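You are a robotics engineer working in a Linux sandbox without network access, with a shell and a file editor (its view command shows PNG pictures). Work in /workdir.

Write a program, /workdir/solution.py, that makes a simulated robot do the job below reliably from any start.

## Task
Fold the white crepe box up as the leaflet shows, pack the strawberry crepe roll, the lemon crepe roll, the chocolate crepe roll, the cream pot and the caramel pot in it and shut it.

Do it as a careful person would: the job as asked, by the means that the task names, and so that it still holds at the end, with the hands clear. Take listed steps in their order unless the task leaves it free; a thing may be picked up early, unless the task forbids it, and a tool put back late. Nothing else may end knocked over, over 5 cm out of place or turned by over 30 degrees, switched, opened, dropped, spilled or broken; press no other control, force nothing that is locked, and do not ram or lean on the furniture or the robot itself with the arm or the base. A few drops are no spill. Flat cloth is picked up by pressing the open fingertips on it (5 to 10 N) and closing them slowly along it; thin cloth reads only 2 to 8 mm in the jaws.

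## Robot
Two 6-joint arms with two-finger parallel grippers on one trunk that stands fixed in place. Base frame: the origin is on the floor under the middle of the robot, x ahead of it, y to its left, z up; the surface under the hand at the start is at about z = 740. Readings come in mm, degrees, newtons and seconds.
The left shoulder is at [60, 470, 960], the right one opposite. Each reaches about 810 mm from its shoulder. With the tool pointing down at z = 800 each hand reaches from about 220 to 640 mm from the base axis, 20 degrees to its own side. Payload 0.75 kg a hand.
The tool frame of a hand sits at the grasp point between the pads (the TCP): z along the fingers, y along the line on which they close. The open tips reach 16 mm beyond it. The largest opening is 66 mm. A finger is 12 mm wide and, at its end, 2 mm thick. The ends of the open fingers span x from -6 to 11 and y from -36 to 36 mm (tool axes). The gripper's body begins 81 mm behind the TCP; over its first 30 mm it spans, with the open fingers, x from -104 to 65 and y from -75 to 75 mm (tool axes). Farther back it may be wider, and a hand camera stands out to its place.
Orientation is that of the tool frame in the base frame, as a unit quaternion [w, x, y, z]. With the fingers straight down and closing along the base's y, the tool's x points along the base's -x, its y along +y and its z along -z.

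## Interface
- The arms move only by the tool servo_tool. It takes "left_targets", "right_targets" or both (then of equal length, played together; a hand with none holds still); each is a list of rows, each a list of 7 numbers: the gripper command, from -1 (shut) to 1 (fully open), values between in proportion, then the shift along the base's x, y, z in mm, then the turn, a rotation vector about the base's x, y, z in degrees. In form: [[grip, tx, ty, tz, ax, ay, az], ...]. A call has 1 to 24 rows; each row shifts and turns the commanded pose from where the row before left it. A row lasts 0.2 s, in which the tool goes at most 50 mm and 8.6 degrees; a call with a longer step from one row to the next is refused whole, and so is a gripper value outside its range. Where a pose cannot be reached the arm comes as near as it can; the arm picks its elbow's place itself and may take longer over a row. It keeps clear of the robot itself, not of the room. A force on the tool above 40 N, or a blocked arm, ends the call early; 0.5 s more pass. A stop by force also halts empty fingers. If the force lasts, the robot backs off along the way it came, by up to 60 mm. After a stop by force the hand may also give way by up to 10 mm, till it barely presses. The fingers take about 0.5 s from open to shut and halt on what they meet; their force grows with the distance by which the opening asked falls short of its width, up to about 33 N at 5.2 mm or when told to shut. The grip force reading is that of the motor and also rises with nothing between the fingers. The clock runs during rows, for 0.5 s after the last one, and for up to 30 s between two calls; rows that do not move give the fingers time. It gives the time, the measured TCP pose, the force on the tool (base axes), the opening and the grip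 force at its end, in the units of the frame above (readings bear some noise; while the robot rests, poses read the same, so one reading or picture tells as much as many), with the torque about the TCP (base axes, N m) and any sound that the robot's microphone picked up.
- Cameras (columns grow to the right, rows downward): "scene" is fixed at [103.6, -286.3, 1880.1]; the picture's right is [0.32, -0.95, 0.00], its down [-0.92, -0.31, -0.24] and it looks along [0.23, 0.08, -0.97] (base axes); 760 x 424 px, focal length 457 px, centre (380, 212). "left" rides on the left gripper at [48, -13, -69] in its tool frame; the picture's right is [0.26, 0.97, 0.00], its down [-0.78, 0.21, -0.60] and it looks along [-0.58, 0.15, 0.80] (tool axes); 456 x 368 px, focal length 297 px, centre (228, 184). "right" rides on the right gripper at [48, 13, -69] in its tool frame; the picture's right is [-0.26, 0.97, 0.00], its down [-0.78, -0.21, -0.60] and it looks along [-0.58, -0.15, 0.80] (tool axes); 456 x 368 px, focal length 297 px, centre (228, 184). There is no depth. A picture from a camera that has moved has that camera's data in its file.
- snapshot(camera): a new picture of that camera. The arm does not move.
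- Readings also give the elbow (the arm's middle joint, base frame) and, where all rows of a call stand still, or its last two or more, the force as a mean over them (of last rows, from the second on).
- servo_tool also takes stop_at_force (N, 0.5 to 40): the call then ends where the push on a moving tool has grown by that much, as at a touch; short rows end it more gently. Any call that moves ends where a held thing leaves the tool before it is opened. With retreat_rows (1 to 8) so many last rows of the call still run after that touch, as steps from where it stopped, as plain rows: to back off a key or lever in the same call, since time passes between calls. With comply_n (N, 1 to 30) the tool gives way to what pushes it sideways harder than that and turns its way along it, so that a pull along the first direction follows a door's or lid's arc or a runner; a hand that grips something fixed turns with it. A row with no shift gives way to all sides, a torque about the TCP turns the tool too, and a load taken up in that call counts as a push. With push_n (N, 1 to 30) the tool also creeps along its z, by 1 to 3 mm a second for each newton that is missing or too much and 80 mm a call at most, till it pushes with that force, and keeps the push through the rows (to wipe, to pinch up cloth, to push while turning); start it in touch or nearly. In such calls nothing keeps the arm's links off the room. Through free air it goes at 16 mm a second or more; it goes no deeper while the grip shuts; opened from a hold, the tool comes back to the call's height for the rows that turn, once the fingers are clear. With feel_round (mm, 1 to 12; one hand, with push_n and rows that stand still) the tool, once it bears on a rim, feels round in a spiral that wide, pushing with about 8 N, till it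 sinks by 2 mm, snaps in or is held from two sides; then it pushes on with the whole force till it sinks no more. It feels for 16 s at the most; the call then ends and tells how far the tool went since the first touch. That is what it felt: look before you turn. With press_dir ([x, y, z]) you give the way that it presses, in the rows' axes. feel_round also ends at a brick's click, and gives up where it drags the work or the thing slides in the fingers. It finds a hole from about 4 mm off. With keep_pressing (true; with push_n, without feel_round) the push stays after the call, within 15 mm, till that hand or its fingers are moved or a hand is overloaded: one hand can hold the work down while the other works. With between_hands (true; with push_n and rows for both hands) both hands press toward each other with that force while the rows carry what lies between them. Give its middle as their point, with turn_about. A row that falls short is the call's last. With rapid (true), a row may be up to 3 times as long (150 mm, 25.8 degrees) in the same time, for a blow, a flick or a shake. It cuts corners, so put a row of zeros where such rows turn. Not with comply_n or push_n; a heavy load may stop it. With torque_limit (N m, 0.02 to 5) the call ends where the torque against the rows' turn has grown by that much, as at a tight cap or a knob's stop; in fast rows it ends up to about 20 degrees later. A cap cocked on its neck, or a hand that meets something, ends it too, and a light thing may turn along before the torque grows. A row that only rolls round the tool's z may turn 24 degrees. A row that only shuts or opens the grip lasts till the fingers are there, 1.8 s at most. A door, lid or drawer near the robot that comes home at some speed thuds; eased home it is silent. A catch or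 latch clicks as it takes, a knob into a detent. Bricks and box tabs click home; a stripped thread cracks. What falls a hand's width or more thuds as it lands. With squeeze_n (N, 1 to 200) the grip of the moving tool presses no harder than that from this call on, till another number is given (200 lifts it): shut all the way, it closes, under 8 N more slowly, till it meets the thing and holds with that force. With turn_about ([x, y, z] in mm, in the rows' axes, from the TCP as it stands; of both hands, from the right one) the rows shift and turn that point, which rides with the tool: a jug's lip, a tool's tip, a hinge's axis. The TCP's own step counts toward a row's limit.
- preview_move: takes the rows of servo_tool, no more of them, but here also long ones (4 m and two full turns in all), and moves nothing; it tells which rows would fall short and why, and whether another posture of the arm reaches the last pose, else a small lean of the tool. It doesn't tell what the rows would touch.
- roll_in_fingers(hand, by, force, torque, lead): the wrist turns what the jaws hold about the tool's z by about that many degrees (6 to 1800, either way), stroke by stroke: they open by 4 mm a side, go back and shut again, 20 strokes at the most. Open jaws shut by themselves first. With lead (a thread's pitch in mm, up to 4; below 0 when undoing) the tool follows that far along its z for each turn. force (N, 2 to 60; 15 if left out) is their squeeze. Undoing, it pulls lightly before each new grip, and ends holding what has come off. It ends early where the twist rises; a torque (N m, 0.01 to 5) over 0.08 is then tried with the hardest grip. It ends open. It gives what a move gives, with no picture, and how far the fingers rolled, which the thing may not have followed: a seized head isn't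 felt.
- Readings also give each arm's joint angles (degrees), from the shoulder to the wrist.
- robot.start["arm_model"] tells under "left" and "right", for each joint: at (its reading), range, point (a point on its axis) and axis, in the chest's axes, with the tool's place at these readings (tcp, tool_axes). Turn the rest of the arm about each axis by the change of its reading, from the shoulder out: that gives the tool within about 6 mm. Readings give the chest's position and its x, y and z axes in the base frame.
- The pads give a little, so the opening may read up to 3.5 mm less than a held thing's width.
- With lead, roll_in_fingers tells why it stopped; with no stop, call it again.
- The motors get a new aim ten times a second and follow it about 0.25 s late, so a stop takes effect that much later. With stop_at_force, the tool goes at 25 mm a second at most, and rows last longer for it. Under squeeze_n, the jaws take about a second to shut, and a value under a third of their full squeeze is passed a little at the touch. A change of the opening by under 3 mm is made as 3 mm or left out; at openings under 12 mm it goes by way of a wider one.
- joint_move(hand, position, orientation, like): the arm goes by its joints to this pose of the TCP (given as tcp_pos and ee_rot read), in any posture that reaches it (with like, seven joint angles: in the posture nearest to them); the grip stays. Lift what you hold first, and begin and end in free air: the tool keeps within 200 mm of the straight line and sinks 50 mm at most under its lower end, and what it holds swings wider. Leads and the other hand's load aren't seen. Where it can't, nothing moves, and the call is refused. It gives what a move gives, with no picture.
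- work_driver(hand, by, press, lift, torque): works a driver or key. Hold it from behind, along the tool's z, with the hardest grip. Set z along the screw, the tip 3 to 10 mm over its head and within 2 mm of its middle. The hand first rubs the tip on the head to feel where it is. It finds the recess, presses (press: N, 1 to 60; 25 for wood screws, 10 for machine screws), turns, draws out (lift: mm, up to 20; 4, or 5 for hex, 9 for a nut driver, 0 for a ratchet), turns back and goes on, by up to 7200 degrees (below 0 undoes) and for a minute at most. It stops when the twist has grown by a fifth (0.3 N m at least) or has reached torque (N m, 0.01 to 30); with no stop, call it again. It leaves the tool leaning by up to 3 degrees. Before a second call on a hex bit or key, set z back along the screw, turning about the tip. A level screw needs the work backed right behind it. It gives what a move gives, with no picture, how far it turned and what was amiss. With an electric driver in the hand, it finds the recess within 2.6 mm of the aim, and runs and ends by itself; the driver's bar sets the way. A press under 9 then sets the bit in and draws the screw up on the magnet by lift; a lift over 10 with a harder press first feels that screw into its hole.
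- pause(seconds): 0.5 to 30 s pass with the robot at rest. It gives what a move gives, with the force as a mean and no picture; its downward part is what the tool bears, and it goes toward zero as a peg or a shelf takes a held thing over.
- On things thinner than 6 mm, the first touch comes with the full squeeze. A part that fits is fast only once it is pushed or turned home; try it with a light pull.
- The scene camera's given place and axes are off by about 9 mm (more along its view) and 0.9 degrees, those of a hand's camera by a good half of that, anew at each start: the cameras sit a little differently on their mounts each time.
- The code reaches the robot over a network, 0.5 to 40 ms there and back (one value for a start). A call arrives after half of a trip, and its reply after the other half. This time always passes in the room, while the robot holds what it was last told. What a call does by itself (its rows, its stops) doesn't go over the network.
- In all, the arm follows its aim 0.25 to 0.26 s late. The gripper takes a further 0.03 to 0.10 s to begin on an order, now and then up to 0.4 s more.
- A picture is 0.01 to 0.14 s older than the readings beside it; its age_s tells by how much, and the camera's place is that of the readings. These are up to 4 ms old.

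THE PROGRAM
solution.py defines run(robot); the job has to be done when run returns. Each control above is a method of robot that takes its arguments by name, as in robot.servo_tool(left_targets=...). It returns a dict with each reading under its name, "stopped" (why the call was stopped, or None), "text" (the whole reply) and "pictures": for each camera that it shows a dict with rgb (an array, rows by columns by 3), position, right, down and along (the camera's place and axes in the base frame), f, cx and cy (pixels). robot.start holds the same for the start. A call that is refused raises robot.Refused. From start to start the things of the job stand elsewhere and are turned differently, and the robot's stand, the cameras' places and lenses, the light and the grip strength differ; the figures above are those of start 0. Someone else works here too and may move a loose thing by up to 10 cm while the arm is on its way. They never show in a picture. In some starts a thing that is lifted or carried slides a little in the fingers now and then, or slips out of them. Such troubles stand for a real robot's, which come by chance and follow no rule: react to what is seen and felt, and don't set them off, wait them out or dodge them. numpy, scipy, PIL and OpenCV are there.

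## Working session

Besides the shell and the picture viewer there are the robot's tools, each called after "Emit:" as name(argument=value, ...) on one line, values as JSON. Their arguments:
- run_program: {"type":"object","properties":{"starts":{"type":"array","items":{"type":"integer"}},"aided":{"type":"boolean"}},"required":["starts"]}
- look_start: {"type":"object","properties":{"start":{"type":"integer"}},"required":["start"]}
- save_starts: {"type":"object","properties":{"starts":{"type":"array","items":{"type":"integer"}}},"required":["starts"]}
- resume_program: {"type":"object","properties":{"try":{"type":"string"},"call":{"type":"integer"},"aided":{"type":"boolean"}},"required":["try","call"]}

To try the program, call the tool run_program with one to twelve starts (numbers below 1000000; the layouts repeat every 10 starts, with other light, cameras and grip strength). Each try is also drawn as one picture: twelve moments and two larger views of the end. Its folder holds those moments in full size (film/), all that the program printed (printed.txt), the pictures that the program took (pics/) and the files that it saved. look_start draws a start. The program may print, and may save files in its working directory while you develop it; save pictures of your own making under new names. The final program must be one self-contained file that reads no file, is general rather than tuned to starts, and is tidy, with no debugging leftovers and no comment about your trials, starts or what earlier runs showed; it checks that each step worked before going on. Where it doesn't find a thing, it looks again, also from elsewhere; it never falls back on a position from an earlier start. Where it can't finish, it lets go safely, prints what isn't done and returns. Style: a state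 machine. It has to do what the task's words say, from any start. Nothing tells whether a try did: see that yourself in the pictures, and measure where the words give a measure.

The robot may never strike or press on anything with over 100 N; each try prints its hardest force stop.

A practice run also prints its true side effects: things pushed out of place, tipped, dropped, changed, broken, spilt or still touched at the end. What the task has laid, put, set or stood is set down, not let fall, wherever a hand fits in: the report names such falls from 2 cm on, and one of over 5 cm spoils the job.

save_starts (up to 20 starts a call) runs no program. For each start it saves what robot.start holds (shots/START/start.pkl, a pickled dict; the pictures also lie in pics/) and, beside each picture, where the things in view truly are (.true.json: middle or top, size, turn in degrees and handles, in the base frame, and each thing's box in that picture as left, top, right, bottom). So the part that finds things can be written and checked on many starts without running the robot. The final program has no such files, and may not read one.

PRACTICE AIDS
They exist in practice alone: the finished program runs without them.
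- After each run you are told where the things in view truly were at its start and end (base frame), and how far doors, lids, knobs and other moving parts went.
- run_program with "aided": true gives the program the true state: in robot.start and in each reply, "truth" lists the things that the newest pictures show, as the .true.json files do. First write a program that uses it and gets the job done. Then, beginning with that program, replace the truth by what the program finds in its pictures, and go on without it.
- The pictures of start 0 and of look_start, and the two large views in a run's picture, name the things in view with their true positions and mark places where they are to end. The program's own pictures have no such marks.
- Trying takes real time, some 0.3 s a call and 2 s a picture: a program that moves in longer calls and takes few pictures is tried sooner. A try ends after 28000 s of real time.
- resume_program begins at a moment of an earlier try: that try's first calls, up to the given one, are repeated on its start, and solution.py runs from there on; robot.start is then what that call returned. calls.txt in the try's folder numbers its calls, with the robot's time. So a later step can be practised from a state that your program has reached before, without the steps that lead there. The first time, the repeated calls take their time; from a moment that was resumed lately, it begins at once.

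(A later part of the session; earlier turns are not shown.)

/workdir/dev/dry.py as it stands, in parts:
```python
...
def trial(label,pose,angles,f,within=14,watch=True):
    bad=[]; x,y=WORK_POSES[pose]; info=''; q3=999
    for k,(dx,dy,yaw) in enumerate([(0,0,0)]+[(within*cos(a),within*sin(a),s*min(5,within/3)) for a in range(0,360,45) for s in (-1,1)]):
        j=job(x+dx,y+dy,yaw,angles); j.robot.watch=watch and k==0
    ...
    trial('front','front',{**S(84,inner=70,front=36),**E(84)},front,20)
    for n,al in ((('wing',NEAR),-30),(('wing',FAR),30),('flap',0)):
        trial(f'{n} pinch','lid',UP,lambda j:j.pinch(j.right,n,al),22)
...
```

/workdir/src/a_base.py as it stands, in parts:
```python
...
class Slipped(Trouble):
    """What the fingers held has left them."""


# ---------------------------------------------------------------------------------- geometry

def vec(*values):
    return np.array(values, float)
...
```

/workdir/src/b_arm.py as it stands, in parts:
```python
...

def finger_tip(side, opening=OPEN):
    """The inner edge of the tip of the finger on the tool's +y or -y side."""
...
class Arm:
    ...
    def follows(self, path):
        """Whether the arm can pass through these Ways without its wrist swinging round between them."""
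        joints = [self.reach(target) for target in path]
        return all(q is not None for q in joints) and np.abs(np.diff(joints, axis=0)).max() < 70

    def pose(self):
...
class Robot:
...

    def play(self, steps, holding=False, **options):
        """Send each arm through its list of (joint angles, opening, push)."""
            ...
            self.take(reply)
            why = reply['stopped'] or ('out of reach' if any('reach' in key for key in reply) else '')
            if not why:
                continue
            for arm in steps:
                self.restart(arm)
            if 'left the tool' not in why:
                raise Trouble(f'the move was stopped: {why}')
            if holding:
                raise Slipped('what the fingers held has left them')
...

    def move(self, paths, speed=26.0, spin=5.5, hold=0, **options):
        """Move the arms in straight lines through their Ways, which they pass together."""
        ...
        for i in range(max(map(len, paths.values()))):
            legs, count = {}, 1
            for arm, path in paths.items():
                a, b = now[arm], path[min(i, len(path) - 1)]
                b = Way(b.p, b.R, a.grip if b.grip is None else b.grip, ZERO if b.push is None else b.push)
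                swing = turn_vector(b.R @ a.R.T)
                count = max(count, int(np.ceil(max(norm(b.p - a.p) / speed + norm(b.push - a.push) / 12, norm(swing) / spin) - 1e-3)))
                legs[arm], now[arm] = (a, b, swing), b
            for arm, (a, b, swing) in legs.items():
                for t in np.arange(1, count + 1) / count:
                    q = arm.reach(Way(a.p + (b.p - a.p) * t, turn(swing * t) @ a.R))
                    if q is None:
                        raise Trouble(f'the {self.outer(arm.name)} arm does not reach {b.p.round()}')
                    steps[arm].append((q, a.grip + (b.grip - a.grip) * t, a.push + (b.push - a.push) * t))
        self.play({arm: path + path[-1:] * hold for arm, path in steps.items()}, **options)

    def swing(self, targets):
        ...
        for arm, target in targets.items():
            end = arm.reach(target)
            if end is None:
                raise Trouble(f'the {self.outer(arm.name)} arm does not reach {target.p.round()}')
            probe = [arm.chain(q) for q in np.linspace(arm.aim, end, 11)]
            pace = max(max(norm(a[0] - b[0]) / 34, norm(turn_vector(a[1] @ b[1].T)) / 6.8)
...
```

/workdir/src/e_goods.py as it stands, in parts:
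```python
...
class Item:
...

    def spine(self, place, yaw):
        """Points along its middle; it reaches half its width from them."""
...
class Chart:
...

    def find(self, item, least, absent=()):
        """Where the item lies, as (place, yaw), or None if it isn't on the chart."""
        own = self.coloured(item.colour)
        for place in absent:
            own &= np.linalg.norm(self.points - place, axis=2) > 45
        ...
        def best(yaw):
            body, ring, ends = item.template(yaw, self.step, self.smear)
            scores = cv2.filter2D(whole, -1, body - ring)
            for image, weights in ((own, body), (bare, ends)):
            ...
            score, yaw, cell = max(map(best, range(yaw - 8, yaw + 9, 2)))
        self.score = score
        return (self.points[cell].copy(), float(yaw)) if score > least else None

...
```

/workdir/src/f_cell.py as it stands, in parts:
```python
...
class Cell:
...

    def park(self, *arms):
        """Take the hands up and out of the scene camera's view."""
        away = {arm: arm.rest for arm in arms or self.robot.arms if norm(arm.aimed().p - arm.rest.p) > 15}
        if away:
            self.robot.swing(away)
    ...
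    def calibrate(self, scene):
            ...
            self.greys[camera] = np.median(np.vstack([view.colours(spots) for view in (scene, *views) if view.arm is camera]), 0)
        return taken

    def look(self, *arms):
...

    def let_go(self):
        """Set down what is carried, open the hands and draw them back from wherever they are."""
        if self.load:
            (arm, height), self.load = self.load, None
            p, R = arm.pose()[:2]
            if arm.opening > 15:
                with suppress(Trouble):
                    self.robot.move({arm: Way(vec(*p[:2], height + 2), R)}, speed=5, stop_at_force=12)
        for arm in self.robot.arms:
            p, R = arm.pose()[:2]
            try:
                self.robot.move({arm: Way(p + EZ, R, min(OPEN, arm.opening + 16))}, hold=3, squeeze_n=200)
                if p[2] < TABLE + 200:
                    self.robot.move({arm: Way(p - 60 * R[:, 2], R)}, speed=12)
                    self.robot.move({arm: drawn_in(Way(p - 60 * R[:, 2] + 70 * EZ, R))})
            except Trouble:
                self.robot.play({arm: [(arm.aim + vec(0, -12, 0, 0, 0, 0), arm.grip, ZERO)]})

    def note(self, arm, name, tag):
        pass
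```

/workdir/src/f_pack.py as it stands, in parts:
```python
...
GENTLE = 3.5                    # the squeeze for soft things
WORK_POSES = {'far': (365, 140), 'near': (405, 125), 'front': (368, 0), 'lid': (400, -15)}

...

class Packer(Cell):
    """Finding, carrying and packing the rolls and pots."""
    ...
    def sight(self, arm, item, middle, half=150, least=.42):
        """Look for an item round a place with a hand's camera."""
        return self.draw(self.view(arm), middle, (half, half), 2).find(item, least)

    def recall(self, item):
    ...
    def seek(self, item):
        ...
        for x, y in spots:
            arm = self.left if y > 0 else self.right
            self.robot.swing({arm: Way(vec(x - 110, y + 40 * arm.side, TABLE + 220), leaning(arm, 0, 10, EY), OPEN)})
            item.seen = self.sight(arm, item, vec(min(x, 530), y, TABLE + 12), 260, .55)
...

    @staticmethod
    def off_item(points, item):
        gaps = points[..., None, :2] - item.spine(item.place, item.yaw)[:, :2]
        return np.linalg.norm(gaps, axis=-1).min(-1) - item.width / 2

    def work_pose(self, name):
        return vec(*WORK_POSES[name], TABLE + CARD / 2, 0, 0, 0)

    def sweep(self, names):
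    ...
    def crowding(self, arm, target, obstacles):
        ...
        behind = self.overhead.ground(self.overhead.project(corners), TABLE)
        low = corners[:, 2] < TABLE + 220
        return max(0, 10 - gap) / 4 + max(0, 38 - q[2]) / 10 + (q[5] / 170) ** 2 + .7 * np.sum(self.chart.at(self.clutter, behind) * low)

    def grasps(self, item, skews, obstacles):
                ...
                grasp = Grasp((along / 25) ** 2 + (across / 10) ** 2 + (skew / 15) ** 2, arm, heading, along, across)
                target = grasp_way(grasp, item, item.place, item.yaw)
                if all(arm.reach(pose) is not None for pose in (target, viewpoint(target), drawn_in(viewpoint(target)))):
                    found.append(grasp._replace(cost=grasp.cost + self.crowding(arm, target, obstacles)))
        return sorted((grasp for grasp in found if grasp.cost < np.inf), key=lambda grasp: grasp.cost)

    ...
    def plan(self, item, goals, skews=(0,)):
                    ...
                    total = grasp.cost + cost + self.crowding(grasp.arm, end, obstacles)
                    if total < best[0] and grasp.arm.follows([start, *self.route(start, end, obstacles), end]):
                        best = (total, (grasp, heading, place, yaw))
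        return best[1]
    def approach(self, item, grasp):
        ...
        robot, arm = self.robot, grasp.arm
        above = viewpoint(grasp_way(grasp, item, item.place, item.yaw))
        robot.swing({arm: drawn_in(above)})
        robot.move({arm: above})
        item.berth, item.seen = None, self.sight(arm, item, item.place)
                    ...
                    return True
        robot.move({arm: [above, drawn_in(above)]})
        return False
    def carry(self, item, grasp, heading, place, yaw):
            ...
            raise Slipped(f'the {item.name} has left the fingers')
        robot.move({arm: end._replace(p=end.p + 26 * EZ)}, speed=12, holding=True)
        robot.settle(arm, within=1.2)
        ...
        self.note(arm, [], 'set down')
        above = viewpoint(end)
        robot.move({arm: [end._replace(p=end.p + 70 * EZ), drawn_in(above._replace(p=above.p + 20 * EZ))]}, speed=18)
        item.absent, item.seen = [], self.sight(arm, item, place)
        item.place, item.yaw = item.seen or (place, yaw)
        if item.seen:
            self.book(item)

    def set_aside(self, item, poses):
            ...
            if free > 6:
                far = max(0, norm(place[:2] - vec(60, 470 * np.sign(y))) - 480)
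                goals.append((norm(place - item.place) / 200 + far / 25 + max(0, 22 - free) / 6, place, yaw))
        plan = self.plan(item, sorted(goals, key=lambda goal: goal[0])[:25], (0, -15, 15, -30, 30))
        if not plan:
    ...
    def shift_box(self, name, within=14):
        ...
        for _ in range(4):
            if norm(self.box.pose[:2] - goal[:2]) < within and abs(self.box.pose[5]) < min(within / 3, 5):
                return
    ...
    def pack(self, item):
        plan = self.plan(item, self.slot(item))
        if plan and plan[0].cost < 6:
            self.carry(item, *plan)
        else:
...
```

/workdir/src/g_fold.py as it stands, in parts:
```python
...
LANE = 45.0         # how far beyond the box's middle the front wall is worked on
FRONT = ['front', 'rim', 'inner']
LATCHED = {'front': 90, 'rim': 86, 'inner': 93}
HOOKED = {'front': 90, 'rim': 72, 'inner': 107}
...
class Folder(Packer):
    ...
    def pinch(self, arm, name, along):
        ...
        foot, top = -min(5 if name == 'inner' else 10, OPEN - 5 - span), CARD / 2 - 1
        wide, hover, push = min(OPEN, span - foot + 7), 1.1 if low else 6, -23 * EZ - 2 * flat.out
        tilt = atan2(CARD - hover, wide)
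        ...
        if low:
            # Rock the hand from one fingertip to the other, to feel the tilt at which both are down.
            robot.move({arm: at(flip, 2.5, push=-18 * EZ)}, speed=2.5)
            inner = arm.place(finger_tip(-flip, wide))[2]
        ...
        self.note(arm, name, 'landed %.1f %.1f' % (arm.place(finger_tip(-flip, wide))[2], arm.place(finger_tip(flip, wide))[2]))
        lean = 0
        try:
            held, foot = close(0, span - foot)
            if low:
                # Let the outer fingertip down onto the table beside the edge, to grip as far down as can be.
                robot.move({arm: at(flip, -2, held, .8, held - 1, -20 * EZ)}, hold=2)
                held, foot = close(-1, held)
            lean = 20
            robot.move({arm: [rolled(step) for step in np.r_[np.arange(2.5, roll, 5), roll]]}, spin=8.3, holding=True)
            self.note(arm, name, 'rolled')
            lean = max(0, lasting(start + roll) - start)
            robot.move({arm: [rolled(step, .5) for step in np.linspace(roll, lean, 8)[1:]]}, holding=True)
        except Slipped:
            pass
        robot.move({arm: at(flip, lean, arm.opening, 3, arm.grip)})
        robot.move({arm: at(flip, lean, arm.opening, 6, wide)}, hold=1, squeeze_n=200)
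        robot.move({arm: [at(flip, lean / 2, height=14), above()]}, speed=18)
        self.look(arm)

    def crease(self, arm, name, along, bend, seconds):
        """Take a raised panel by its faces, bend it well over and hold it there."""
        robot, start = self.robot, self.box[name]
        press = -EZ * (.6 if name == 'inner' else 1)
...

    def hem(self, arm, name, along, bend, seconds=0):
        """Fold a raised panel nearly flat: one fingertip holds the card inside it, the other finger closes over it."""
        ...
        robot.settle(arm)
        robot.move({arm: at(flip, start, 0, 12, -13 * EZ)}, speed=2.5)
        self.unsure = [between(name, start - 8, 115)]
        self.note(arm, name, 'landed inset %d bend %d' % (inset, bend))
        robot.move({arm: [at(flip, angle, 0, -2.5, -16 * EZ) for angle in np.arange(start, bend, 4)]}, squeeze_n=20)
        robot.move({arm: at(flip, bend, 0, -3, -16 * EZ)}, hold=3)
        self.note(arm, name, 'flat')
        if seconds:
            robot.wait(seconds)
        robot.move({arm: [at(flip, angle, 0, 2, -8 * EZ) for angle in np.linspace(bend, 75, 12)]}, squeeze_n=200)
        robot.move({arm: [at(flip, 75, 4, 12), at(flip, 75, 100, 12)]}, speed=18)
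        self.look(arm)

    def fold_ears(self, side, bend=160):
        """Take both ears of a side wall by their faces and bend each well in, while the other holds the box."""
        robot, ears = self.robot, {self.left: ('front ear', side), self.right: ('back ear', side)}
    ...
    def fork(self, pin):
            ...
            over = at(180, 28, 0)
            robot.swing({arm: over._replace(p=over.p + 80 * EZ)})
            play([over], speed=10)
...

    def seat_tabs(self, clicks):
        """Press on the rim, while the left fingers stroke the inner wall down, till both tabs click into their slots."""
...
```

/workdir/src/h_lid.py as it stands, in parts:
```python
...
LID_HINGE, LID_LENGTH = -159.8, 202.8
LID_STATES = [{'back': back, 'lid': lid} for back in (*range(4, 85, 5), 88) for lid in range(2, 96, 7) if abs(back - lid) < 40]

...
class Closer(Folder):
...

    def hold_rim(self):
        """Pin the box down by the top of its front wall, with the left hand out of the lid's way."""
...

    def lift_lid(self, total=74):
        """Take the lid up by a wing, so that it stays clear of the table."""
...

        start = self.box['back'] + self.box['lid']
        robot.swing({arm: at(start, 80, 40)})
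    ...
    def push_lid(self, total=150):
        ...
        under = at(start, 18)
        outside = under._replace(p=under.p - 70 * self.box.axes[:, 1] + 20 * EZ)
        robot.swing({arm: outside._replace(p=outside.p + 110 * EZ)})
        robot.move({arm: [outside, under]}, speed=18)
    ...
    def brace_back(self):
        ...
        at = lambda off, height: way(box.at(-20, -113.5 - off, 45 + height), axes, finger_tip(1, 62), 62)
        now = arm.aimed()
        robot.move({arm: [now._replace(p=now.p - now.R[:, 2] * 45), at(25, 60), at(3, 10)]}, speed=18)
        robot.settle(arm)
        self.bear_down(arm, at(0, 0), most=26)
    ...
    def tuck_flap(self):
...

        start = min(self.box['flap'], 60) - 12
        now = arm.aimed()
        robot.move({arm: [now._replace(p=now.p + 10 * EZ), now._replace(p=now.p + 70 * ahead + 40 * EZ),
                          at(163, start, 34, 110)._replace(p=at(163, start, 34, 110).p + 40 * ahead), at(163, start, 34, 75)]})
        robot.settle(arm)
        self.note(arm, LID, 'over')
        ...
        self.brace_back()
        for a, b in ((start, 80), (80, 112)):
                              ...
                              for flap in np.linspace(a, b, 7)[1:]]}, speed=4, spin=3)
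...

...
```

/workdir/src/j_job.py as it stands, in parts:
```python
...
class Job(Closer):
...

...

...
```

```bash
cd /workdir; mkdir -p old/src108 && cp src/* old/src108/ && python3 - <<'E'
import re
def sub(f,a,b,n=1):
    s=open(f).read(); assert s.count(a)>=1,(f,a); assert n==0 or s.count(a)==n,(f,a,s.count(a)); open(f,'w').write(s.replace(a,b))
sub('src/a_base.py','''    """What the fingers held has left them."""
''','''    """What the fingers held has left them."""


class Overloaded(Trouble):
    """The force on a tool has passed the robot's limit."""
''')
f='src/b_arm.py'
sub(f,'''        joints = [self.reach(target) for target in path]
        return all(q is not None for q in joints) and np.abs(np.diff(joints, axis=0)).max() < 70
''','''        joints = [self.reach(target) for a, b in zip(path, path[1:]) for target in line(a, b, rows_between(a, b, 15, 10))]
        return all(q is not None for q in joints) and np.abs(np.diff(joints, axis=0)).max() < 35
''')
sub(f,'''def finger_tip(side''','''def shifted(target, shift):
    return target._replace(p=target.p + shift)


def rows_between(a, b, speed, spin):
    """How many rows it takes from one Way to another."""
    effort = 0 if a.push is None or b.push is None else norm(b.push - a.push) / 12
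    return max(1, int(np.ceil(max(norm(b.p - a.p) / speed + effort, norm(turn_vector(b.R @ a.R.T)) / spin) - 1e-3)))


def line(a, b, count):
    """So many poses, evenly spaced, that lead from one Way to another."""
    swing = turn_vector(b.R @ a.R.T)
    return [Way(a.p + (b.p - a.p) * t, turn(swing * t) @ a.R) for t in np.arange(1, count + 1) / count]


def finger_tip(side''')
sub(f,'''            why = reply['stopped'] or ('out of reach' if any('reach' in key for key in reply) else '')
            if not why:
                continue
            for arm in steps:
                self.restart(arm)
            if 'left the tool' not in why:
                raise Trouble(f'the move was stopped: {why}')
''','''            why = reply['stopped'] or self.shortfall(reply['text'])
            if not why:
                continue
            for arm in steps:
                self.restart(arm)
            if 'left the tool' not in why:
                raise (Overloaded if 'force' in why else Trouble)(why)
''')
sub(f,'''    def play(self, steps,''','''    @staticmethod
    def shortfall(text):
        """Why a move has fallen short, if it has by more than a little."""
        misses = np.array(re.findall(r'short by ([\\d.]+) mm and ([\\d.]+) degrees', text), float)
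        return 'a pose is out of reach' if 'other arm' in text or np.any(misses > 5) else None

    def play(self, steps,''')
sub(f,'''            legs, count = {}, 1
            for arm, path in paths.items():
                a, b = now[arm], path[min(i, len(path) - 1)]
                b = Way(b.p, b.R, a.grip if b.grip is None else b.grip, ZERO if b.push is None else b.push)
                swing = turn_vector(b.R @ a.R.T)
                count = max(count, int(np.ceil(max(norm(b.p - a.p) / speed + norm(b.push - a.push) / 12, norm(swing) / spin) - 1e-3)))
                legs[arm], now[arm] = (a, b, swing), b
            for arm, (a, b, swing) in legs.items():
                for t in np.arange(1, count + 1) / count:
                    q = arm.reach(Way(a.p + (b.p - a.p) * t, turn(swing * t) @ a.R))
                    if q is None:
                        raise Trouble(f'the {self.outer(arm.name)} arm does not reach {b.p.round()}')
                    steps[arm].append((q, a.grip + (b.grip - a.grip) * t, a.push + (b.push - a.push) * t))
''','''            legs = {}
            for arm, path in paths.items():
                a, b = now[arm], path[min(i, len(path) - 1)]
                now[arm] = Way(b.p, b.R, a.grip if b.grip is None else b.grip, ZERO if b.push is None else b.push)
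                legs[arm] = (a, now[arm])
            count = max(rows_between(a, b, speed, spin) for a, b in legs.values())
            for arm, (a, b) in legs.items():
                grips, pushes = (np.linspace(first, last, count + 1)[1:] for first, last in zip(a[2:], b[2:]))
                steps[arm] += zip([self.posture(arm, target) for target in line(a, b, count)], grips, pushes)
''')
sub(f,'''    def move(self, paths,''','''    def posture(self, arm, target):
        q = arm.reach(target)
        if q is None:
            raise Trouble(f'the {self.outer(arm.name)} arm does not reach {(target.p * self.flip()).round()}')
        return q

    def move(self, paths,''')
sub(f,'''            end = arm.reach(target)
            if end is None:
                raise Trouble(f'the {self.outer(arm.name)} arm does not reach {target.p.round()}')
''','''            end = self.posture(arm, target)
''')

f='src/e_goods.py'
sub(f,'''    def spine(self, place, yaw):''','''    def glaring(self):
        """The same item as it looks where it mirrors the light."""
        (low, high), (least, most), values = self.colour
        return Item(self.name, self.length, self.width, (low - 5, high), (min(least, .33), most), values)

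    def spine(self, place, yaw):''')
sub(f,'''    def find(self, item, least, absent=()):
        """Where the item lies, as (place, yaw), or None if it isn't on the chart."""
        own = self.coloured(item.colour)
''','''    def find(self, item, least, absent=(), within=np.inf):
        """Where the item lies, as (place, yaw), or None if it isn't within that distance of the chart's middle."""
        own = self.coloured(item.colour)
        near = np.linalg.norm(self.points - self.points.mean((0, 1)), axis=2) < within
''')
sub(f,'scores = cv2.filter2D(whole, -1, body - ring)','scores = cv2.filter2D(whole, -1, body - ring) * near')
sub(f,'        self.score = score\n','        self.score = score  # dev\n')

f='src/f_cell.py'
sub(f,'        return taken\n','')
s=open(f).read(); i=s.index('    def let_go(self):')
s=s[:i]+'''    def let_go(self):
        """Set down what is carried, open the fingers from what is between them and draw the hands back."""
        robot, openings = self.robot, {arm: OPEN if arm.opening > 1.5 else 0 for arm in self.robot.arms}
        if self.load:
            (arm, height), self.load = self.load, None
            p, R = arm.pose()[:2]
            if arm.opening > 15:
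                openings[arm] = min(OPEN, arm.opening + 12)
                with suppress(Trouble):
                    robot.move({arm: Way(vec(*p[:2], height + 2), R)}, speed=5, stop_at_force=12)
        for arm, opening in openings.items():
            p, R = arm.pose()[:2]
            try:
                robot.move({arm: Way(p - 2 * R[:, 2] + EZ, R, opening)}, hold=4, squeeze_n=200)
                if p[2] < TABLE + 200:
                    robot.move({arm: Way(p - 60 * R[:, 2], R)}, speed=12)
                    robot.move({arm: drawn_in(Way(p - 60 * R[:, 2] + vec(0, 60 * arm.side, 70), R))})
            except Trouble:
                robot.play({arm: [(arm.aim - vec(10, 12, 0, 0, 0, 0), arm.grip, ZERO)]})

    def note(self, arm, name, tag):  # dev
        pass  # dev
'''
open(f,'w').write(s)

f='src/f_pack.py'
sub(f,"WORK_POSES = {","SKEWS = (0, -15, 15, -30, 30)   # how far askew a roll may be taken when it is only moved aside\nWORK_POSES = {")
sub(f,'''class Packer(Cell):''','''def way_in(target):
    """The Ways by which the hand comes to an item."""
    above = viewpoint(target)
    return [drawn_in(above), above, shifted(target, -32 * target.R[:, 2]), target]


def way_out(target):
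    """The Ways by which the hand leaves an item."""
    above = shifted(viewpoint(target), 20 * EZ)
    return [shifted(target, 70 * EZ), above, drawn_in(above)]


class Packer(Cell):''')
sub(f,'''        return self.draw(self.view(arm), middle, (half, half), 2).find(item, least)
''','''        chart = self.draw(self.view(arm), middle, (half, half), 2)
        return chart.find(item, least) or chart.find(item.glaring(), least, (), 25)
''')
sub(f,'''        low = corners[:, 2] < TABLE + 220
        return max(0, 10 - gap) / 4 + max(0, 38 - q[2]) / 10 + (q[5] / 170) ** 2 + .7 * np.sum(self.chart.at(self.clutter, behind) * low)
''','''        exposed = (corners[:, 2] < TABLE + 220) & (corners[:, 0] > CLEAR_X + 50)
        strain = max(0, 38 - q[2]) / 10 + max(0, 22 - q[4]) / 5 + (q[5] / 170) ** 2
        return max(0, 10 - gap) / 4 + strain + .7 * np.sum(self.chart.at(self.clutter, behind) * exposed)
''')
sub(f,"if all(arm.reach(pose) is not None for pose in (target, viewpoint(target), drawn_in(viewpoint(target)))):","if all(arm.reach(pose) is not None for pose in way_in(target)):")
sub(f,'''                    if total < best[0] and grasp.arm.follows([start, *self.route(start, end, obstacles), end]):
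''','''                    if total < best[0] and grasp.arm.follows(way_in(start) + self.route(start, end, obstacles) + [end] + way_out(end)):
''')
sub(f,'''        above = viewpoint(grasp_way(grasp, item, item.place, item.yaw))
        robot.swing({arm: drawn_in(above)})
''','''        outside, above, _, _ = way_in(grasp_way(grasp, item, item.place, item.yaw))
        robot.swing({arm: outside})
''')
sub(f,'''            target = grasp_way(grasp, item, item.place, item.yaw)
            if self.crowding(arm, target, self.obstacles(item)) < np.inf:
                robot.move({arm: target._replace(p=target.p - 32 * target.R[:, 2])})
''','''            _, _, near, target = way_in(grasp_way(grasp, item, item.place, item.yaw))
            if self.crowding(arm, target, self.obstacles(item)) < np.inf:
                robot.move({arm: near})
''')
sub(f,"robot.move({arm: [above, drawn_in(above)]})","robot.move({arm: [above, outside]})")
sub(f,"end._replace(p=end.p + 26 * EZ)","shifted(end, 26 * EZ)")
sub(f,'''        above = viewpoint(end)
        robot.move({arm: [end._replace(p=end.p + 70 * EZ), drawn_in(above._replace(p=above.p + 20 * EZ))]}, speed=18)
        item.absent, item.seen = [], self.sight(arm, item, place)
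        item.place, item.yaw = item.seen or (place, yaw)
        if item.seen:
            self.book(item)
''','''        *rising, outside = way_out(end)
        robot.move({arm: rising}, speed=18)
        item.absent, item.seen = [], self.sight(arm, item, place)
        item.place, item.yaw = item.seen or (place, yaw)
        if item.seen:
            self.book(item)
        robot.move({arm: outside})
''')
sub(f,"far = max(0, norm(place[:2] - vec(60, 470 * np.sign(y))) - 480)","far = max(0, norm(place[:2] - vec(60, 470 * np.sign(y))) - 480) + max(0, x - 500)")
sub(f,"[:25], (0, -15, 15, -30, 30))","[:25], SKEWS)")
sub(f,'''        plan = self.plan(item, self.slot(item))
        if plan and plan[0].cost < 6:
''','''        """Bring an item into the box, or first to a place from which that is much easier."""
        plan = self.plan(item, self.slot(item))
        if plan and (plan[0].cost < 6 or plan[0].cost < self.grasps(item, SKEWS, self.obstacles(item))[0].cost + 4):
''')

f='src/g_fold.py'
sub(f,"-23 * EZ - 2 * flat.out","-21 * EZ - 2 * flat.out")
s=open(f).read()
a=s.index("        if low:\n            # Rock the hand"); b=s.index("        robot.move({arm: at(flip, lean, arm.opening, 3, arm.grip)})")
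s=s[:a]+'''        lean = 0
        with suppress(Slipped, Overloaded):
            if low:
                # Rock the hand from one fingertip to the other, to feel the tilt at which both are down.
                robot.move({arm: at(flip, 2.5, push=-18 * EZ)}, speed=2.5)
                inner = arm.place(finger_tip(-flip, wide))[2]
                robot.move({arm: at(flip, -2.5, height=2, push=-18 * EZ)}, spin=2)
                tilt = min(4.5, atan2(inner - arm.place(finger_tip(flip, wide))[2] - hover, wide))
                robot.move({arm: at(flip, 0, height=3)})
            top += self.bear_down(arm, at(flip, 0), 29)
            self.note(arm, name, 'landed %.1f %.1f' % (arm.place(finger_tip(-flip, wide))[2], arm.place(finger_tip(flip, wide))[2]))
            held, foot = close(0, span - foot)
            if low:
                # Let the outer fingertip down onto the table beside the edge, to grip as far down as can be.
                robot.move({arm: at(flip, -2, held, .8, held + 3.5, -20 * EZ)}, hold=2)
                held, foot = close(-1, held)
            lean = 20
            robot.move({arm: [rolled(step) for step in np.r_[np.arange(2.5, roll, 5), roll]]}, spin=8.3, holding=True)
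            self.note(arm, name, 'rolled')
            lean = max(0, lasting(start + roll) - start)
            robot.move({arm: [rolled(step, .5) for step in np.linspace(roll, lean, 8)[1:]]}, holding=True)
'''+s[b:]
a=s.index("        robot.move({arm: at(flip, start, 0, 12, -13 * EZ)}, speed=2.5)"); b=s.index("    def fold_ears")
s=s[:a]+'''        self.unsure = [between(name, start - 8, 115)]
        with suppress(Overloaded):
            robot.move({arm: at(flip, start, 0, 12, -13 * EZ)}, speed=2.5)
            self.note(arm, name, 'landed inset %d bend %d' % (inset, bend))
            robot.move({arm: [at(flip, angle, 0, -2.5, -16 * EZ) for angle in np.arange(start, bend, 4)]}, squeeze_n=20)
            robot.move({arm: at(flip, bend, 0, -3, -16 * EZ)}, hold=3)
            self.note(arm, name, 'flat')
            robot.move({arm: [at(flip, angle, 0, 2, -8 * EZ) for angle in np.linspace(bend, 75, 12)]}, squeeze_n=200)
        robot.move({arm: at(flip, min(start, 75), 4, 12)}, hold=1, squeeze_n=200)
        robot.move({arm: at(flip, min(start, 75), 100, 12)}, speed=18)
        self.look(arm)

'''+s[b:]
s=s.replace("def hem(self, arm, name, along, bend, seconds=0):","def hem(self, arm, name, along, bend):")
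a=s.index("    def seat_tabs")
s=s[:a]+'''    def over_rim(self, arm, along, back, height):
        """The Way that lays the side of a shut finger across the top of the front wall."""
        place = self.box.at(along, 101 + back * arm.side, 60 + height)
        return way(place, self.box.axes @ leaning(arm, 0, 62, EY), TIP + vec(0, 8.5 * arm.side, -20), grip=0)

    def seat_tabs(self, clicks):
        """Press on the rim, while the left fingers stroke the inner wall down, till both tabs click into their slots."""
        robot, arm, left = self.robot, self.right, self.left
        at, fork = partial(self.over_rim, arm, -62), left.aimed()
        self.rise(arm, by=50)
        robot.move({arm: [at(60, 30), at(0, 12)]}, speed=20)
        robot.settle(arm)
        self.note(arm, FRONT, 'above %.1f' % left.opening)
        for opening in (0, 0, 0, 14):
            with suppress(Overloaded):
                if not arm.push.any():
                    self.bear_down(arm, at(0, -2), most=33)
                self.press_harder(arm, 35)
                stroke = fork.p * vec(1, 1, 0) + EZ * max(left.pose().p[2] - 7, TABLE + 26)
                robot.move({left: Way(stroke, fork.R, opening, -16 * EZ * (opening == 0))}, speed=1.5, hold=8)
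            self.note(arm, FRONT, 'pressed %.1f %s %.1f' % (left.opening, left.force, left.place()[2]))
            if robot.clicks > clicks + 1:
                break
        robot.set_grip(left, 40, 4, squeeze_n=200)
        robot.move({arm: [at(0, 10), at(30, 40), at(130, 70)], left: [Way(fork.p + EZ * up, fork.R) for up in (20, 50, 80)]})
'''
s=s.replace("over._replace(p=over.p + 80 * EZ)","shifted(over, 80 * EZ)").replace("FRONT = ['front', 'rim', 'inner']\n","FRONT = ['front', 'rim', 'inner']  # dev\n")
open(f,'w').write(s)

f='src/h_lid.py'
s=open(f).read()
a=s.index("        arm = self.left\n        at = lambda height: way(self.box.at(0, 104.5"); b=s.index("    def lift_lid")
s=s[:a]+'''        arm, at = self.left, partial(self.over_rim, self.left, 0)
        self.robot.swing({arm: at(50, 60)})
        self.look(arm)
        self.robot.move({arm: [at(0, 25), at(0, 12)]}, speed=15)
        self.robot.settle(arm)
        miss = self.bear_down(arm, at(0, -2), most=26)
        self.note(arm, [], 'rim')
        if abs(miss) > 10:
            raise Trouble('the finger has missed the front wall')

'''+s[b:]
s=s.replace('''outside = under._replace(p=under.p - 70 * self.box.axes[:, 1] + 20 * EZ)
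        robot.swing({arm: outside._replace(p=outside.p + 110 * EZ)})''','''outside = shifted(under, 20 * EZ - 70 * self.box.axes[:, 1])
        robot.swing({arm: shifted(outside, 110 * EZ)})''')
s=s.replace('''        now = arm.aimed()
        robot.move({arm: [now._replace(p=now.p - now.R[:, 2] * 45), at(25, 60), at(3, 10)]}, speed=18)
''','''        if self.at_rest(arm):
            robot.swing({arm: at(60, 110)})
        now = arm.aimed()
        robot.move({arm: [shifted(now, -45 * now.R[:, 2]), at(25, 60), at(3, 10)]}, speed=18)
''')
s=s.replace('''        start = min(self.box['flap'], 60) - 12
        now = arm.aimed()
        robot.move({arm: [now._replace(p=now.p + 10 * EZ), now._replace(p=now.p + 70 * ahead + 40 * EZ),
                          at(163, start, 34, 110)._replace(p=at(163, start, 34, 110).p + 40 * ahead), at(163, start, 34, 75)]})
''','''        start = np.clip(self.box['flap'], 42, 60) - 12
        self.unsure = [LID_STATES, between('flap', 10, 88)]
        over, now = shifted(at(163, start, 34, 110), 40 * ahead), arm.aimed()
        if self.at_rest(arm):
            robot.swing({arm: over})
        else:
            robot.move({arm: [shifted(now, 10 * EZ), shifted(now, 70 * ahead + 40 * EZ), over]})
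        robot.move({arm: at(163, start, 34, 75)})
''')
s=s.replace("((start, 80), (80, 112))","((start, 80), (80, 116))").replace("(start, 112), (34, 28)","(start, 116), (34, 28)").replace("at(total, 110, 28,","at(total, 114, 28,").replace("np.linspace(110, 45, 8)","np.linspace(114, 45, 8)")
s=s.replace("\n\nLID = ['back', 'lid', 'flap', ('wing', NEAR), ('wing', FAR)]\n","\n\nLID = ['back', 'lid', 'flap', ('wing', NEAR), ('wing', FAR)]  # dev\n")
open(f,'w').write(s)

f='src/f_cell.py'
sub(f,'''    def park(self, *arms):
        """Take the hands up and out of the scene camera's view."""
        away = {arm: arm.rest for arm in arms or self.robot.arms if norm(arm.aimed().p - arm.rest.p) > 15}
''','''    @staticmethod
    def at_rest(arm):
        return norm(arm.aimed().p - arm.rest.p) < 15

    def park(self, *arms):
        """Take the hands up and out of the scene camera's view."""
        away = {arm: arm.rest for arm in arms or self.robot.arms if not self.at_rest(arm)}
''')
f='src/j_job.py'
s=open(f).read()
a=s.index("    def lid_over(self):"); b=s.index("    def recover(self):")
s=s[:a]+'''    def lid_over(self):
        if self.lid_bend() < 138:
            if self.at_rest(self.left):
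                self.hold_rim()
            self.push_lid()
        if self.lid_bend() < 172:
            self.tuck_flap()
            self.park()
            self.robot.wait(5)
            self.box = self.box.folded(SHUT)
            self.look()
        if self.lid_bend() < 172:
            raise Trouble('the lid has not stayed shut')
        return 'done'

'''+s[b:]
s=s.replace("if self.box['back'] + self.box['lid'] > 11:","if self.lid_bend() > 11:")
open(f,'w').write(s)
f='src/h_lid.py'
sub(f,"start = self.box['back'] + self.box['lid']","start = self.lid_bend()",2)
sub(f,'''    def hold_rim(self):''','''    def lid_bend(self):
        """How far the lid has come round from lying flat; 180 is shut."""
        return self.box['back'] + self.box['lid']

    def hold_rim(self):''')
sub(f,"LID_STATES = [","SHUT = {'back': 88, 'lid': 93, 'flap': 86}\nLID_STATES = [")
E
grep -n "_replace(p=" src/*.py; python3 dev/dry.py
```

```text
src/b_arm.py:35:    return target._replace(p=target.p + shift)
src/f_cell.py:15:    return target._replace(p=np.minimum(target.p, vec(CLEAR_X, np.inf, np.inf)))
sF pinch t=25 gap (999, 0) q3 74 
sF pinch2 t=21 gap (999, 0) q3 78 
sF crease t=40 gap (999, 0) q3 77 
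sN pinch t=24 gap (999, 0) q3 86 
sN crease t=40 gap (999, 0) q3 74 
inner pinch t=23 gap (999, 0) q3 90 
inner crease t=21 gap (999, 0) q3 82 
ears -1 t=27 gap (3, 'fold_ears') q3 99 
ears 1 t=27 gap (18, 'fold_ears') q3 54 
hooked t=64 gap (13, 'bear_down') q3 44 FAIL (14,0,-4) (0,-14,-4) (9,-9,-4) the left arm does not reach [438.  75. 852.]None
drag t=16 gap (999, 0) q3 75 
drag2 t=12 gap (999, 0) q3 91 
front t=76 gap (13, 'bear_down') q3 49 FAIL (20,0,-5) (0,-20,-5) (14,-14,-5) the left arm does not reach [444.  82. 774.][41. 70. 29. 12. 97. 36.]
('wing', -1) pinch t=18 gap (999, 0) q3 122 
('wing', -1) hem t=23 gap (999, 0) q3 90 
('wing', 1) pinch t=18 gap (999, 0) q3 79 
('wing', 1) hem t=23 gap (999, 0) q3 85 FAIL (22,0,5) (-22,0,5) (-15,-15,5) (0,-22,5) (15,-15,5) the right arm does not reach [ 518. -310.  763.][ 23.  33. 111. -47.  12. -28.]
flap pinch t=16 gap (999, 0) q3 119 
flap hem t=19 gap (999, 0) q3 102 
lift t=30 gap (96, 'lift_lid') q3 74 
shut t=60 gap (69, 'tuck_flap') q3 70 
reshut t=56 gap (69, 'tuck_flap') q3 70 
```

```bash
cd /workdir; cat > tmp/d2.py <<'E'
import sys; sys.path.insert(0,'/workdir/dev')
from dry import *
import dry
def trial2(label,pose,angles,f,within,yawmax):
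    bad=[]; x,y=pose
    for k,(dx,dy,yaw) in enumerate([(0,0,0)]+[(within*cos(a),within*sin(a),s*yawmax) for a in range(0,360,45) for s in (-1,1)]):
        j=job(x+dx,y+dy,yaw,angles)
        try: f(j)
        except Trouble as e: bad.append('(%d,%d,%d)'%(dx,dy,yaw)); why=str(e)
    print(label,pose,'FAIL '+' '.join(bad)+' '+why if bad else 'ok')
def front(j): h=j.hold_base(); j.roll_front(h); j.fork(h); j.seat_tabs(0); j.park()
def hooked(j): h=j.hold_base(); j.fork(h); j.seat_tabs(0); j.park()
for pose in ((368,0),(365,4),(368,6),(362,0),(365,8)):
    trial2('hooked',pose,{**S(88),**E(86),**HOOKED},hooked,14,4)
    trial2('front',pose,{**S(84,inner=70,front=36),**E(84)},front,18,4)
    for sd in (NEAR,FAR): trial2('ears %d'%sd,pose,S(78,inner=70),lambda j:j.fold_ears(sd),14,4)
trial2('hem',(400,-15),{**UP,('wing',FAR):35},lambda j:j.hem(j.right,('wing',FAR),30,170),22,4)
# clearance of left hand to the lid
class W2(Dry):
    def play(s,steps,holding=False,**o):
        n=max(map(len,steps.values()))
        for i in range(n):
            Dry.play(s,{a:[p[min(i,len(p)-1)]] for a,p in steps.items()})
            if s.left in steps and s.obs: s.log.append((round(gap(s.left.solids()[:-1],s.obs)),sys._getframe(2).f_code.co_name,s.left.place().round()))
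core.Robot=W2
for back,lid,flap in ((90,54,64),(90,62,64),(90,45,64),(60,45,64),(83,52,25),(83,61,25),(83,72,30)):
    j=job(400,-15,0,{**W,'back':back,'lid':lid,'flap':flap}); r=j.robot; r.log=[]
    fr=j.box.frames(); r.obs=[(PANELS[n].solid,*fr[n]) for n in ('lid','flap',('wing',NEAR),('wing',FAR))]
    if back==90 or back+lid<138:
        j.hold_rim(); print((back,lid,flap),'hold',min(r.log,key=lambda t:t[0])); r.log=[]
    j.brace_back=lambda:1/0
    try: j.tuck_flap()
    except ZeroDivisionError: print((back,lid,flap),'tuck',[t[0] for t in r.log])
E
python3 tmp/d2.py
```

```text
hooked (368, 0) FAIL (14,0,-4) (0,-14,-4) (9,-9,-4) the left arm does not reach [437.  76. 852.]
front (368, 0) FAIL (12,-12,-4) the left arm does not reach [441.  85. 773.]
ears -1 (368, 0) ok
ears 1 (368, 0) ok
hooked (365, 4) FAIL (9,-9,-4) the left arm does not reach [434.  80. 852.]
front (365, 4) ok
ears -1 (365, 4) ok
ears 1 (365, 4) ok
hooked (368, 6) FAIL (9,-9,-4) the left arm does not reach [437.  82. 852.]
front (368, 6) ok
ears -1 (368, 6) ok
ears 1 (368, 6) ok
hooked (362, 0) FAIL (9,-9,-4) the left arm does not reach [431.  76. 852.]
front (362, 0) ok
ears -1 (362, 0) ok
ears 1 (362, 0) ok
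hooked (365, 8) ok
front (365, 8) ok
ears -1 (365, 8) ok
ears 1 (365, 8) ok
hem (400, -15) FAIL (-15,-15,4) (0,-22,4) (15,-15,4) the right arm does not reach [ 513. -312.  763.]
(90, 54, 64) hold (24, 'hold_rim', array([400.,  64., 823.]))
(90, 54, 64) tuck [30, 33, 33, 42, 54, 70, 61, 51, 40, 28, 19, 27, 34, 40, 45, 48, 34, 20, 5, -1, -3, -4, -5, -7, -8, -9, -10]
(90, 62, 64) hold (4, 'hold_rim', array([400.,  64., 823.]))
(90, 62, 64) tuck [15, 14, 15, 24, 33, 45, 35, 24, 24, 29, 38, 42, 48, 50, 52, 52, 42, 32, 28, 19, 16, 9, 1, 3, -2, -2, -1]
(90, 45, 64) hold (37, 'bear_down', array([400.,  64., 798.]))
(90, 45, 64) tuck [38, 39, 41, 66, 72, 93, 85, 76, 67, 58, 48, 37, 26, 20, 27, 35, 21, 5, -1, -3, -4, -6, -8, -9, -10, -8, -7]
(60, 45, 64) hold (116, 'hold_rim', array([400.,  64., 810.]))
(60, 45, 64) tuck [120, 119, 119, 130, 144, 160, 152, 155, 141, 130, 123, 116, 110, 103, 97, 92, 81, 69, 58, 60, 61, 63, 63, 62, 60, 58, 56]
(83, 52, 25) hold (42, 'hold_rim', array([400.,  64., 823.]))
(83, 52, 25) tuck [56, 53, 51, 60, 85, 101, 89, 79, 68, 62, 50, 46, 38, 32, 29, 26, 25, 24, 7, -1, -3, -6, -7, -6, -6, -6, -6, -6, -10]
(83, 61, 25) tuck [325, 325, 326, 327, 328, 323, 306, 289, 270, 251, 230, 209, 186, 175, 171, 155, 138, 121, 92, 64, 38, 33, 22, 15, 6, 0, 1, -2, -5, -7, -7, -7, -7]
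(83, 72, 30) tuck [322, 324, 325, 326, 320, 304, 288, 270, 252, 232, 229, 225, 207, 187, 165, 143, 122, 114, 99, 88, 70, 57, 52, 47, 39, 30, 21, 13, 8, 0, 3, -1, -2]
```

```bash
cd /workdir; sed -i "s/'front': (368, 0), 'lid': (400, -15)/'front': (365, 7), 'lid': (400, -9)/; s/abs(self.box.pose\[5\]) < min(within \/ 3, 5)/abs(self.box.pose[5]) < min(within \/ 3, 4)/" src/f_pack.py; sed -i 's/s\*min(5,within\/3)/s*min(4,within\/3)/' dev/dry.py; python3 dev/dry.py; cat tmp/p1.py; for c in 108_start30/647 108_start30/667 108_start30/692 108_start30/711 108_start27/716 108_start19/922; do python3 tmp/p1.py $c 2>&1 | tail -8 | cut -c1-220; done
```

```text
sF pinch t=25 gap (999, 0) q3 74 
sF pinch2 t=21 gap (999, 0) q3 78 
sF crease t=40 gap (999, 0) q3 77 
sN pinch t=24 gap (999, 0) q3 86 
sN crease t=40 gap (999, 0) q3 74 
inner pinch t=23 gap (999, 0) q3 90 
inner crease t=21 gap (999, 0) q3 82 
ears -1 t=27 gap (3, 'fold_ears') q3 98 
ears 1 t=27 gap (18, 'fold_ears') q3 52 
hooked t=63 gap (13, 'bear_down') q3 48 
drag t=16 gap (999, 0) q3 77 
drag2 t=12 gap (999, 0) q3 92 
front t=75 gap (13, 'bear_down') q3 53 
('wing', -1) pinch t=18 gap (999, 0) q3 122 
('wing', -1) hem t=23 gap (999, 0) q3 89 
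('wing', 1) pinch t=18 gap (999, 0) q3 78 
('wing', 1) hem t=23 gap (999, 0) q3 84 FAIL (-15,-15,4) (0,-22,4) (15,-15,4) the right arm does not reach [ 511. -306.  763.][ 24.  33. 113. -70.  11.  -3.]
flap pinch t=16 gap (999, 0) q3 119 
flap hem t=19 gap (999, 0) q3 102 
lift t=30 gap (96, 'lift_lid') q3 73 
shut t=60 gap (69, 'tuck_flap') q3 72 
reshut t=56 gap (69, 'tuck_flap') q3 72 
import sys,glob; sys.path.insert(0,'/workdir/dev')
from harness import *
def offline(run,call):
    n,truth,j=pickle.load(open(f'runs/{run}/st_{call}.pkl','rb'))
    f=next(f for f in sorted(glob.glob(f'runs/{run}/look_*.pkl')) if int(f[-8:-4])>call)
    d=pickle.load(open(f,'rb')); v=d['views'][0]; v.tints=tint_image(v.rgb); v.error=j.scene_error; v.update()
    j.box=d['post']; j.park=lambda *a:None; j.look=lambda *a:v; j.take_stock(); return j
if __name__=='__main__':
  for a in sys.argv[1:]:
    run,call=a.split('/'); j=offline(run,int(call)); it=next(i for i in j.items if not j.in_box(i)); ob=j.obstacles(it)
    t=time.time(); g=j.grasps(it,(0,),ob); plan=j.plan(it,j.slot(it))
    print(a,it.name,it.place,it.yaw,len(g),[(round(x.cost,1),)+x[2:] for x in g[:5]],'plan',plan and (round(plan[0].cost,1),plan[0][2:],plan[1:]),'%.1fs'%(time.time()-t))
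    if g:
        x=(plan or g)[0]; T=grasp_way(x,it,it.place,it.yaw)
        for w in (drawn_in(viewpoint(T)),viewpoint(T),T._replace(p=T.p-32*T.R[:,2]),T): print('   ',x.arm.joints(w.p,w.R))
108_start30/647 chocolate crepe roll [ 480. -518.  752.] 152.0 36 [(np.float64(2.3), 180, -10, 0), (np.float64(2.3), 0, 10, 0), (np.float64(2.6), 180, -10, 10), (np.float64(2.7), 0, 30, 10), (np.float64(2.8), 0, 20, 10)]
    [ -0.8   9.4 120.1  -6.8  41.8  31.9]
    [ -0.8   9.4 120.1  -6.8  41.8  31.9]
    [ -4.4  24.7 111.7  -7.   34.6  29.1]
    [ -4.7  29.8 110.8  -7.8  30.5  29.7]
108_start30/667 chocolate crepe roll [ 622. -429.  752.] 98.0 33 [(np.float64(8.6), 0, 40, -10), (np.float64(9.6), 180, -40, 10), (np.float64(9.8), 0, 40, 0), (np.float64(10.0), 180, -40, 0), (np.float64(10.6), 0, 30, -1
    [ 24.   28.5  93.7 -21.3  65.  116.3]
    [ 18.6  53.7  46.8 -19.8  83.7 103.5]
    [ 12.3  55.6  53.9 -20.9  73.1 100.9]
    [ 11.2  58.4  54.5 -21.4  69.7 101.2]
108_start30/692 chocolate crepe roll [ 502. -558.  752.] 152.0 33 [(np.float64(3.4), 0, 20, 0), (np.float64(3.4), 0, 40, 0), (np.float64(4.0), 180, -20, 0), (np.float64(4.1), 0, 30, 10), (np.float64(4.4), 0, 40, 10)] pla
    [ -3.8   8.8 126.3 -17.6  27.7  38.6]
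    [ -3.8   8.8 126.3 -17.6  27.7  38.6]
    [ -7.7  24.7 114.7 -17.9  22.7  35.7]
    [ -8.3  30.4 112.3 -20.2  19.5  37.8]
108_start30/711 chocolate crepe roll [ 564. -482.  752.] 174.0 26 [(np.float64(7.5), 180, -30, -10), (np.float64(7.6), 180, -40, -10), (np.float64(8.3), 0, 40, 10), (np.float64(8.6), 0, 30, 10), (np.float64(8.7), 180, -4
    [ -0.4  16.5 109.3  -1.4  44.3   6.6]
    [ -0.3  20.7 102.4  -1.3  46.9   6.5]
    [-1.  35.7 90.7 -1.3 43.6  5.9]
    [-1.  40.3 89.4 -1.3 40.4  5.9]
108_start27/716 strawberry crepe roll [358. 560. 752.] 30.0 38 [(np.float64(0.0), 0, 0, 0), (np.float64(0.2), 0, 10, 0), (np.float64(0.6), 0, 20, 0), (np.float64(1.0), 180, 0, 0), (np.float64(1.0), 0, 0, -10)] plan (np.f
    [ -4.7   1.1 129.3 -11.1  54.5  32.2]
    [ -4.7   1.1 129.3 -11.1  54.5  32.2]
    [ -9.7  16.6 125.8 -14.1  41.9  31.2]
    [-10.6  21.8 126.6 -16.1  36.1  32.8]
108_start19/922 caramel pot [ 577. -483.  752.] 0.0 112 [(np.float64(3.9), 140, 20, 0), (np.float64(4.2), 120, 30, 0), (np.float64(4.5), 160, 20, 0), (np.float64(4.8), 120, 20, 0), (np.float64(4.9), 160, 10, 0)] plan (np
    [   5.2   13.4  112.9  -21.5   41.4 -120.1]
    [   4.2   28.4   88.4  -18.1   50.  -125.8]
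    [   5.3   35.5   94.1  -23.1   38.3 -118. ]
    [   4.3   40.3   91.9  -24.2   35.6 -117.4]
```

```bash
cd /workdir; sed -i "s/(('wing', FAR), 30, 170, 87)/(('wing', FAR), 20, 170, 87)/" src/j_job.py; sed -i "s/(('wing',FAR),30)/(('wing',FAR),20)/" dev/dry.py; python3 dev/dry.py | grep wing; for c in 108_start30/647 108_start30/667 108_start30/692 108_start30/711 108_start27/716 108_start19/922; do python3 tmp/p1.py $c 2>&1 | head -1 | sed 's/.*plan/plan/' | cut -c1-220; done
```

```text
('wing', -1) pinch t=18 gap (999, 0) q3 122 
('wing', -1) hem t=23 gap (999, 0) q3 89 
('wing', 1) pinch t=18 gap (999, 0) q3 77 
('wing', 1) hem t=23 gap (999, 0) q3 83 FAIL (0,-22,4) the right arm does not reach [ 495. -303.  763.][ 26.  31. 116. -78.  12.   7.]
plan (np.float64(2.3), (180, -10, 0), (0, array([343.5,  17.1, 755.2]), np.float64(88.94115924203344))) 0.2s
plan (np.float64(12.1), (180, -20, 0), (0, array([343.5,  17.1, 755.2]), np.float64(88.905602676354))) 0.4s
plan (np.float64(4.0), (180, -20, 0), (0, array([343.5,  17.2, 755.2]), np.float64(88.90479880623157))) 0.3s
plan (np.float64(9.3), (180, -10, 0), (0, array([343.5,  17.2, 755.2]), np.float64(88.91487006170556))) 0.2s
plan (np.float64(1.0), (0, 0, 10), (180, array([455.3,  12.6, 755.2]), np.float64(89.83936475272282))) 0.2s
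plan (np.float64(3.9), (140, 20, 0), (0, array([377.3, -81.2, 755.2]), np.float64(89.28466812559056))) 0.3s
```

```bash
cd /workdir; cat > solution.py <<'E'
import sys; sys.path.insert(0,'/workdir/dev')
from harness import *
import harness
INJ={5:['pushed 135','bent'],6:['flap 80','rolled'],7:['down','lifted'],13:['flat','fork 150'],12:['closed','lifted 55'],24:['up','held straw']}
@experiment
def run(robot):
    todo=list(INJ.get(startno(),[]))
    def note(self,arm,name,tag):
        harness._note(self,arm,name,tag)
        for t in todo:
            if tag==t or (t.startswith('held ') and tag.startswith(t)):
                todo.remove(t); raise Trouble('INJECTED '+t)
    Cell.note=note
    j=Job(Link(robot)); j.run(); final(j)
E
```

```text
(no output)
```

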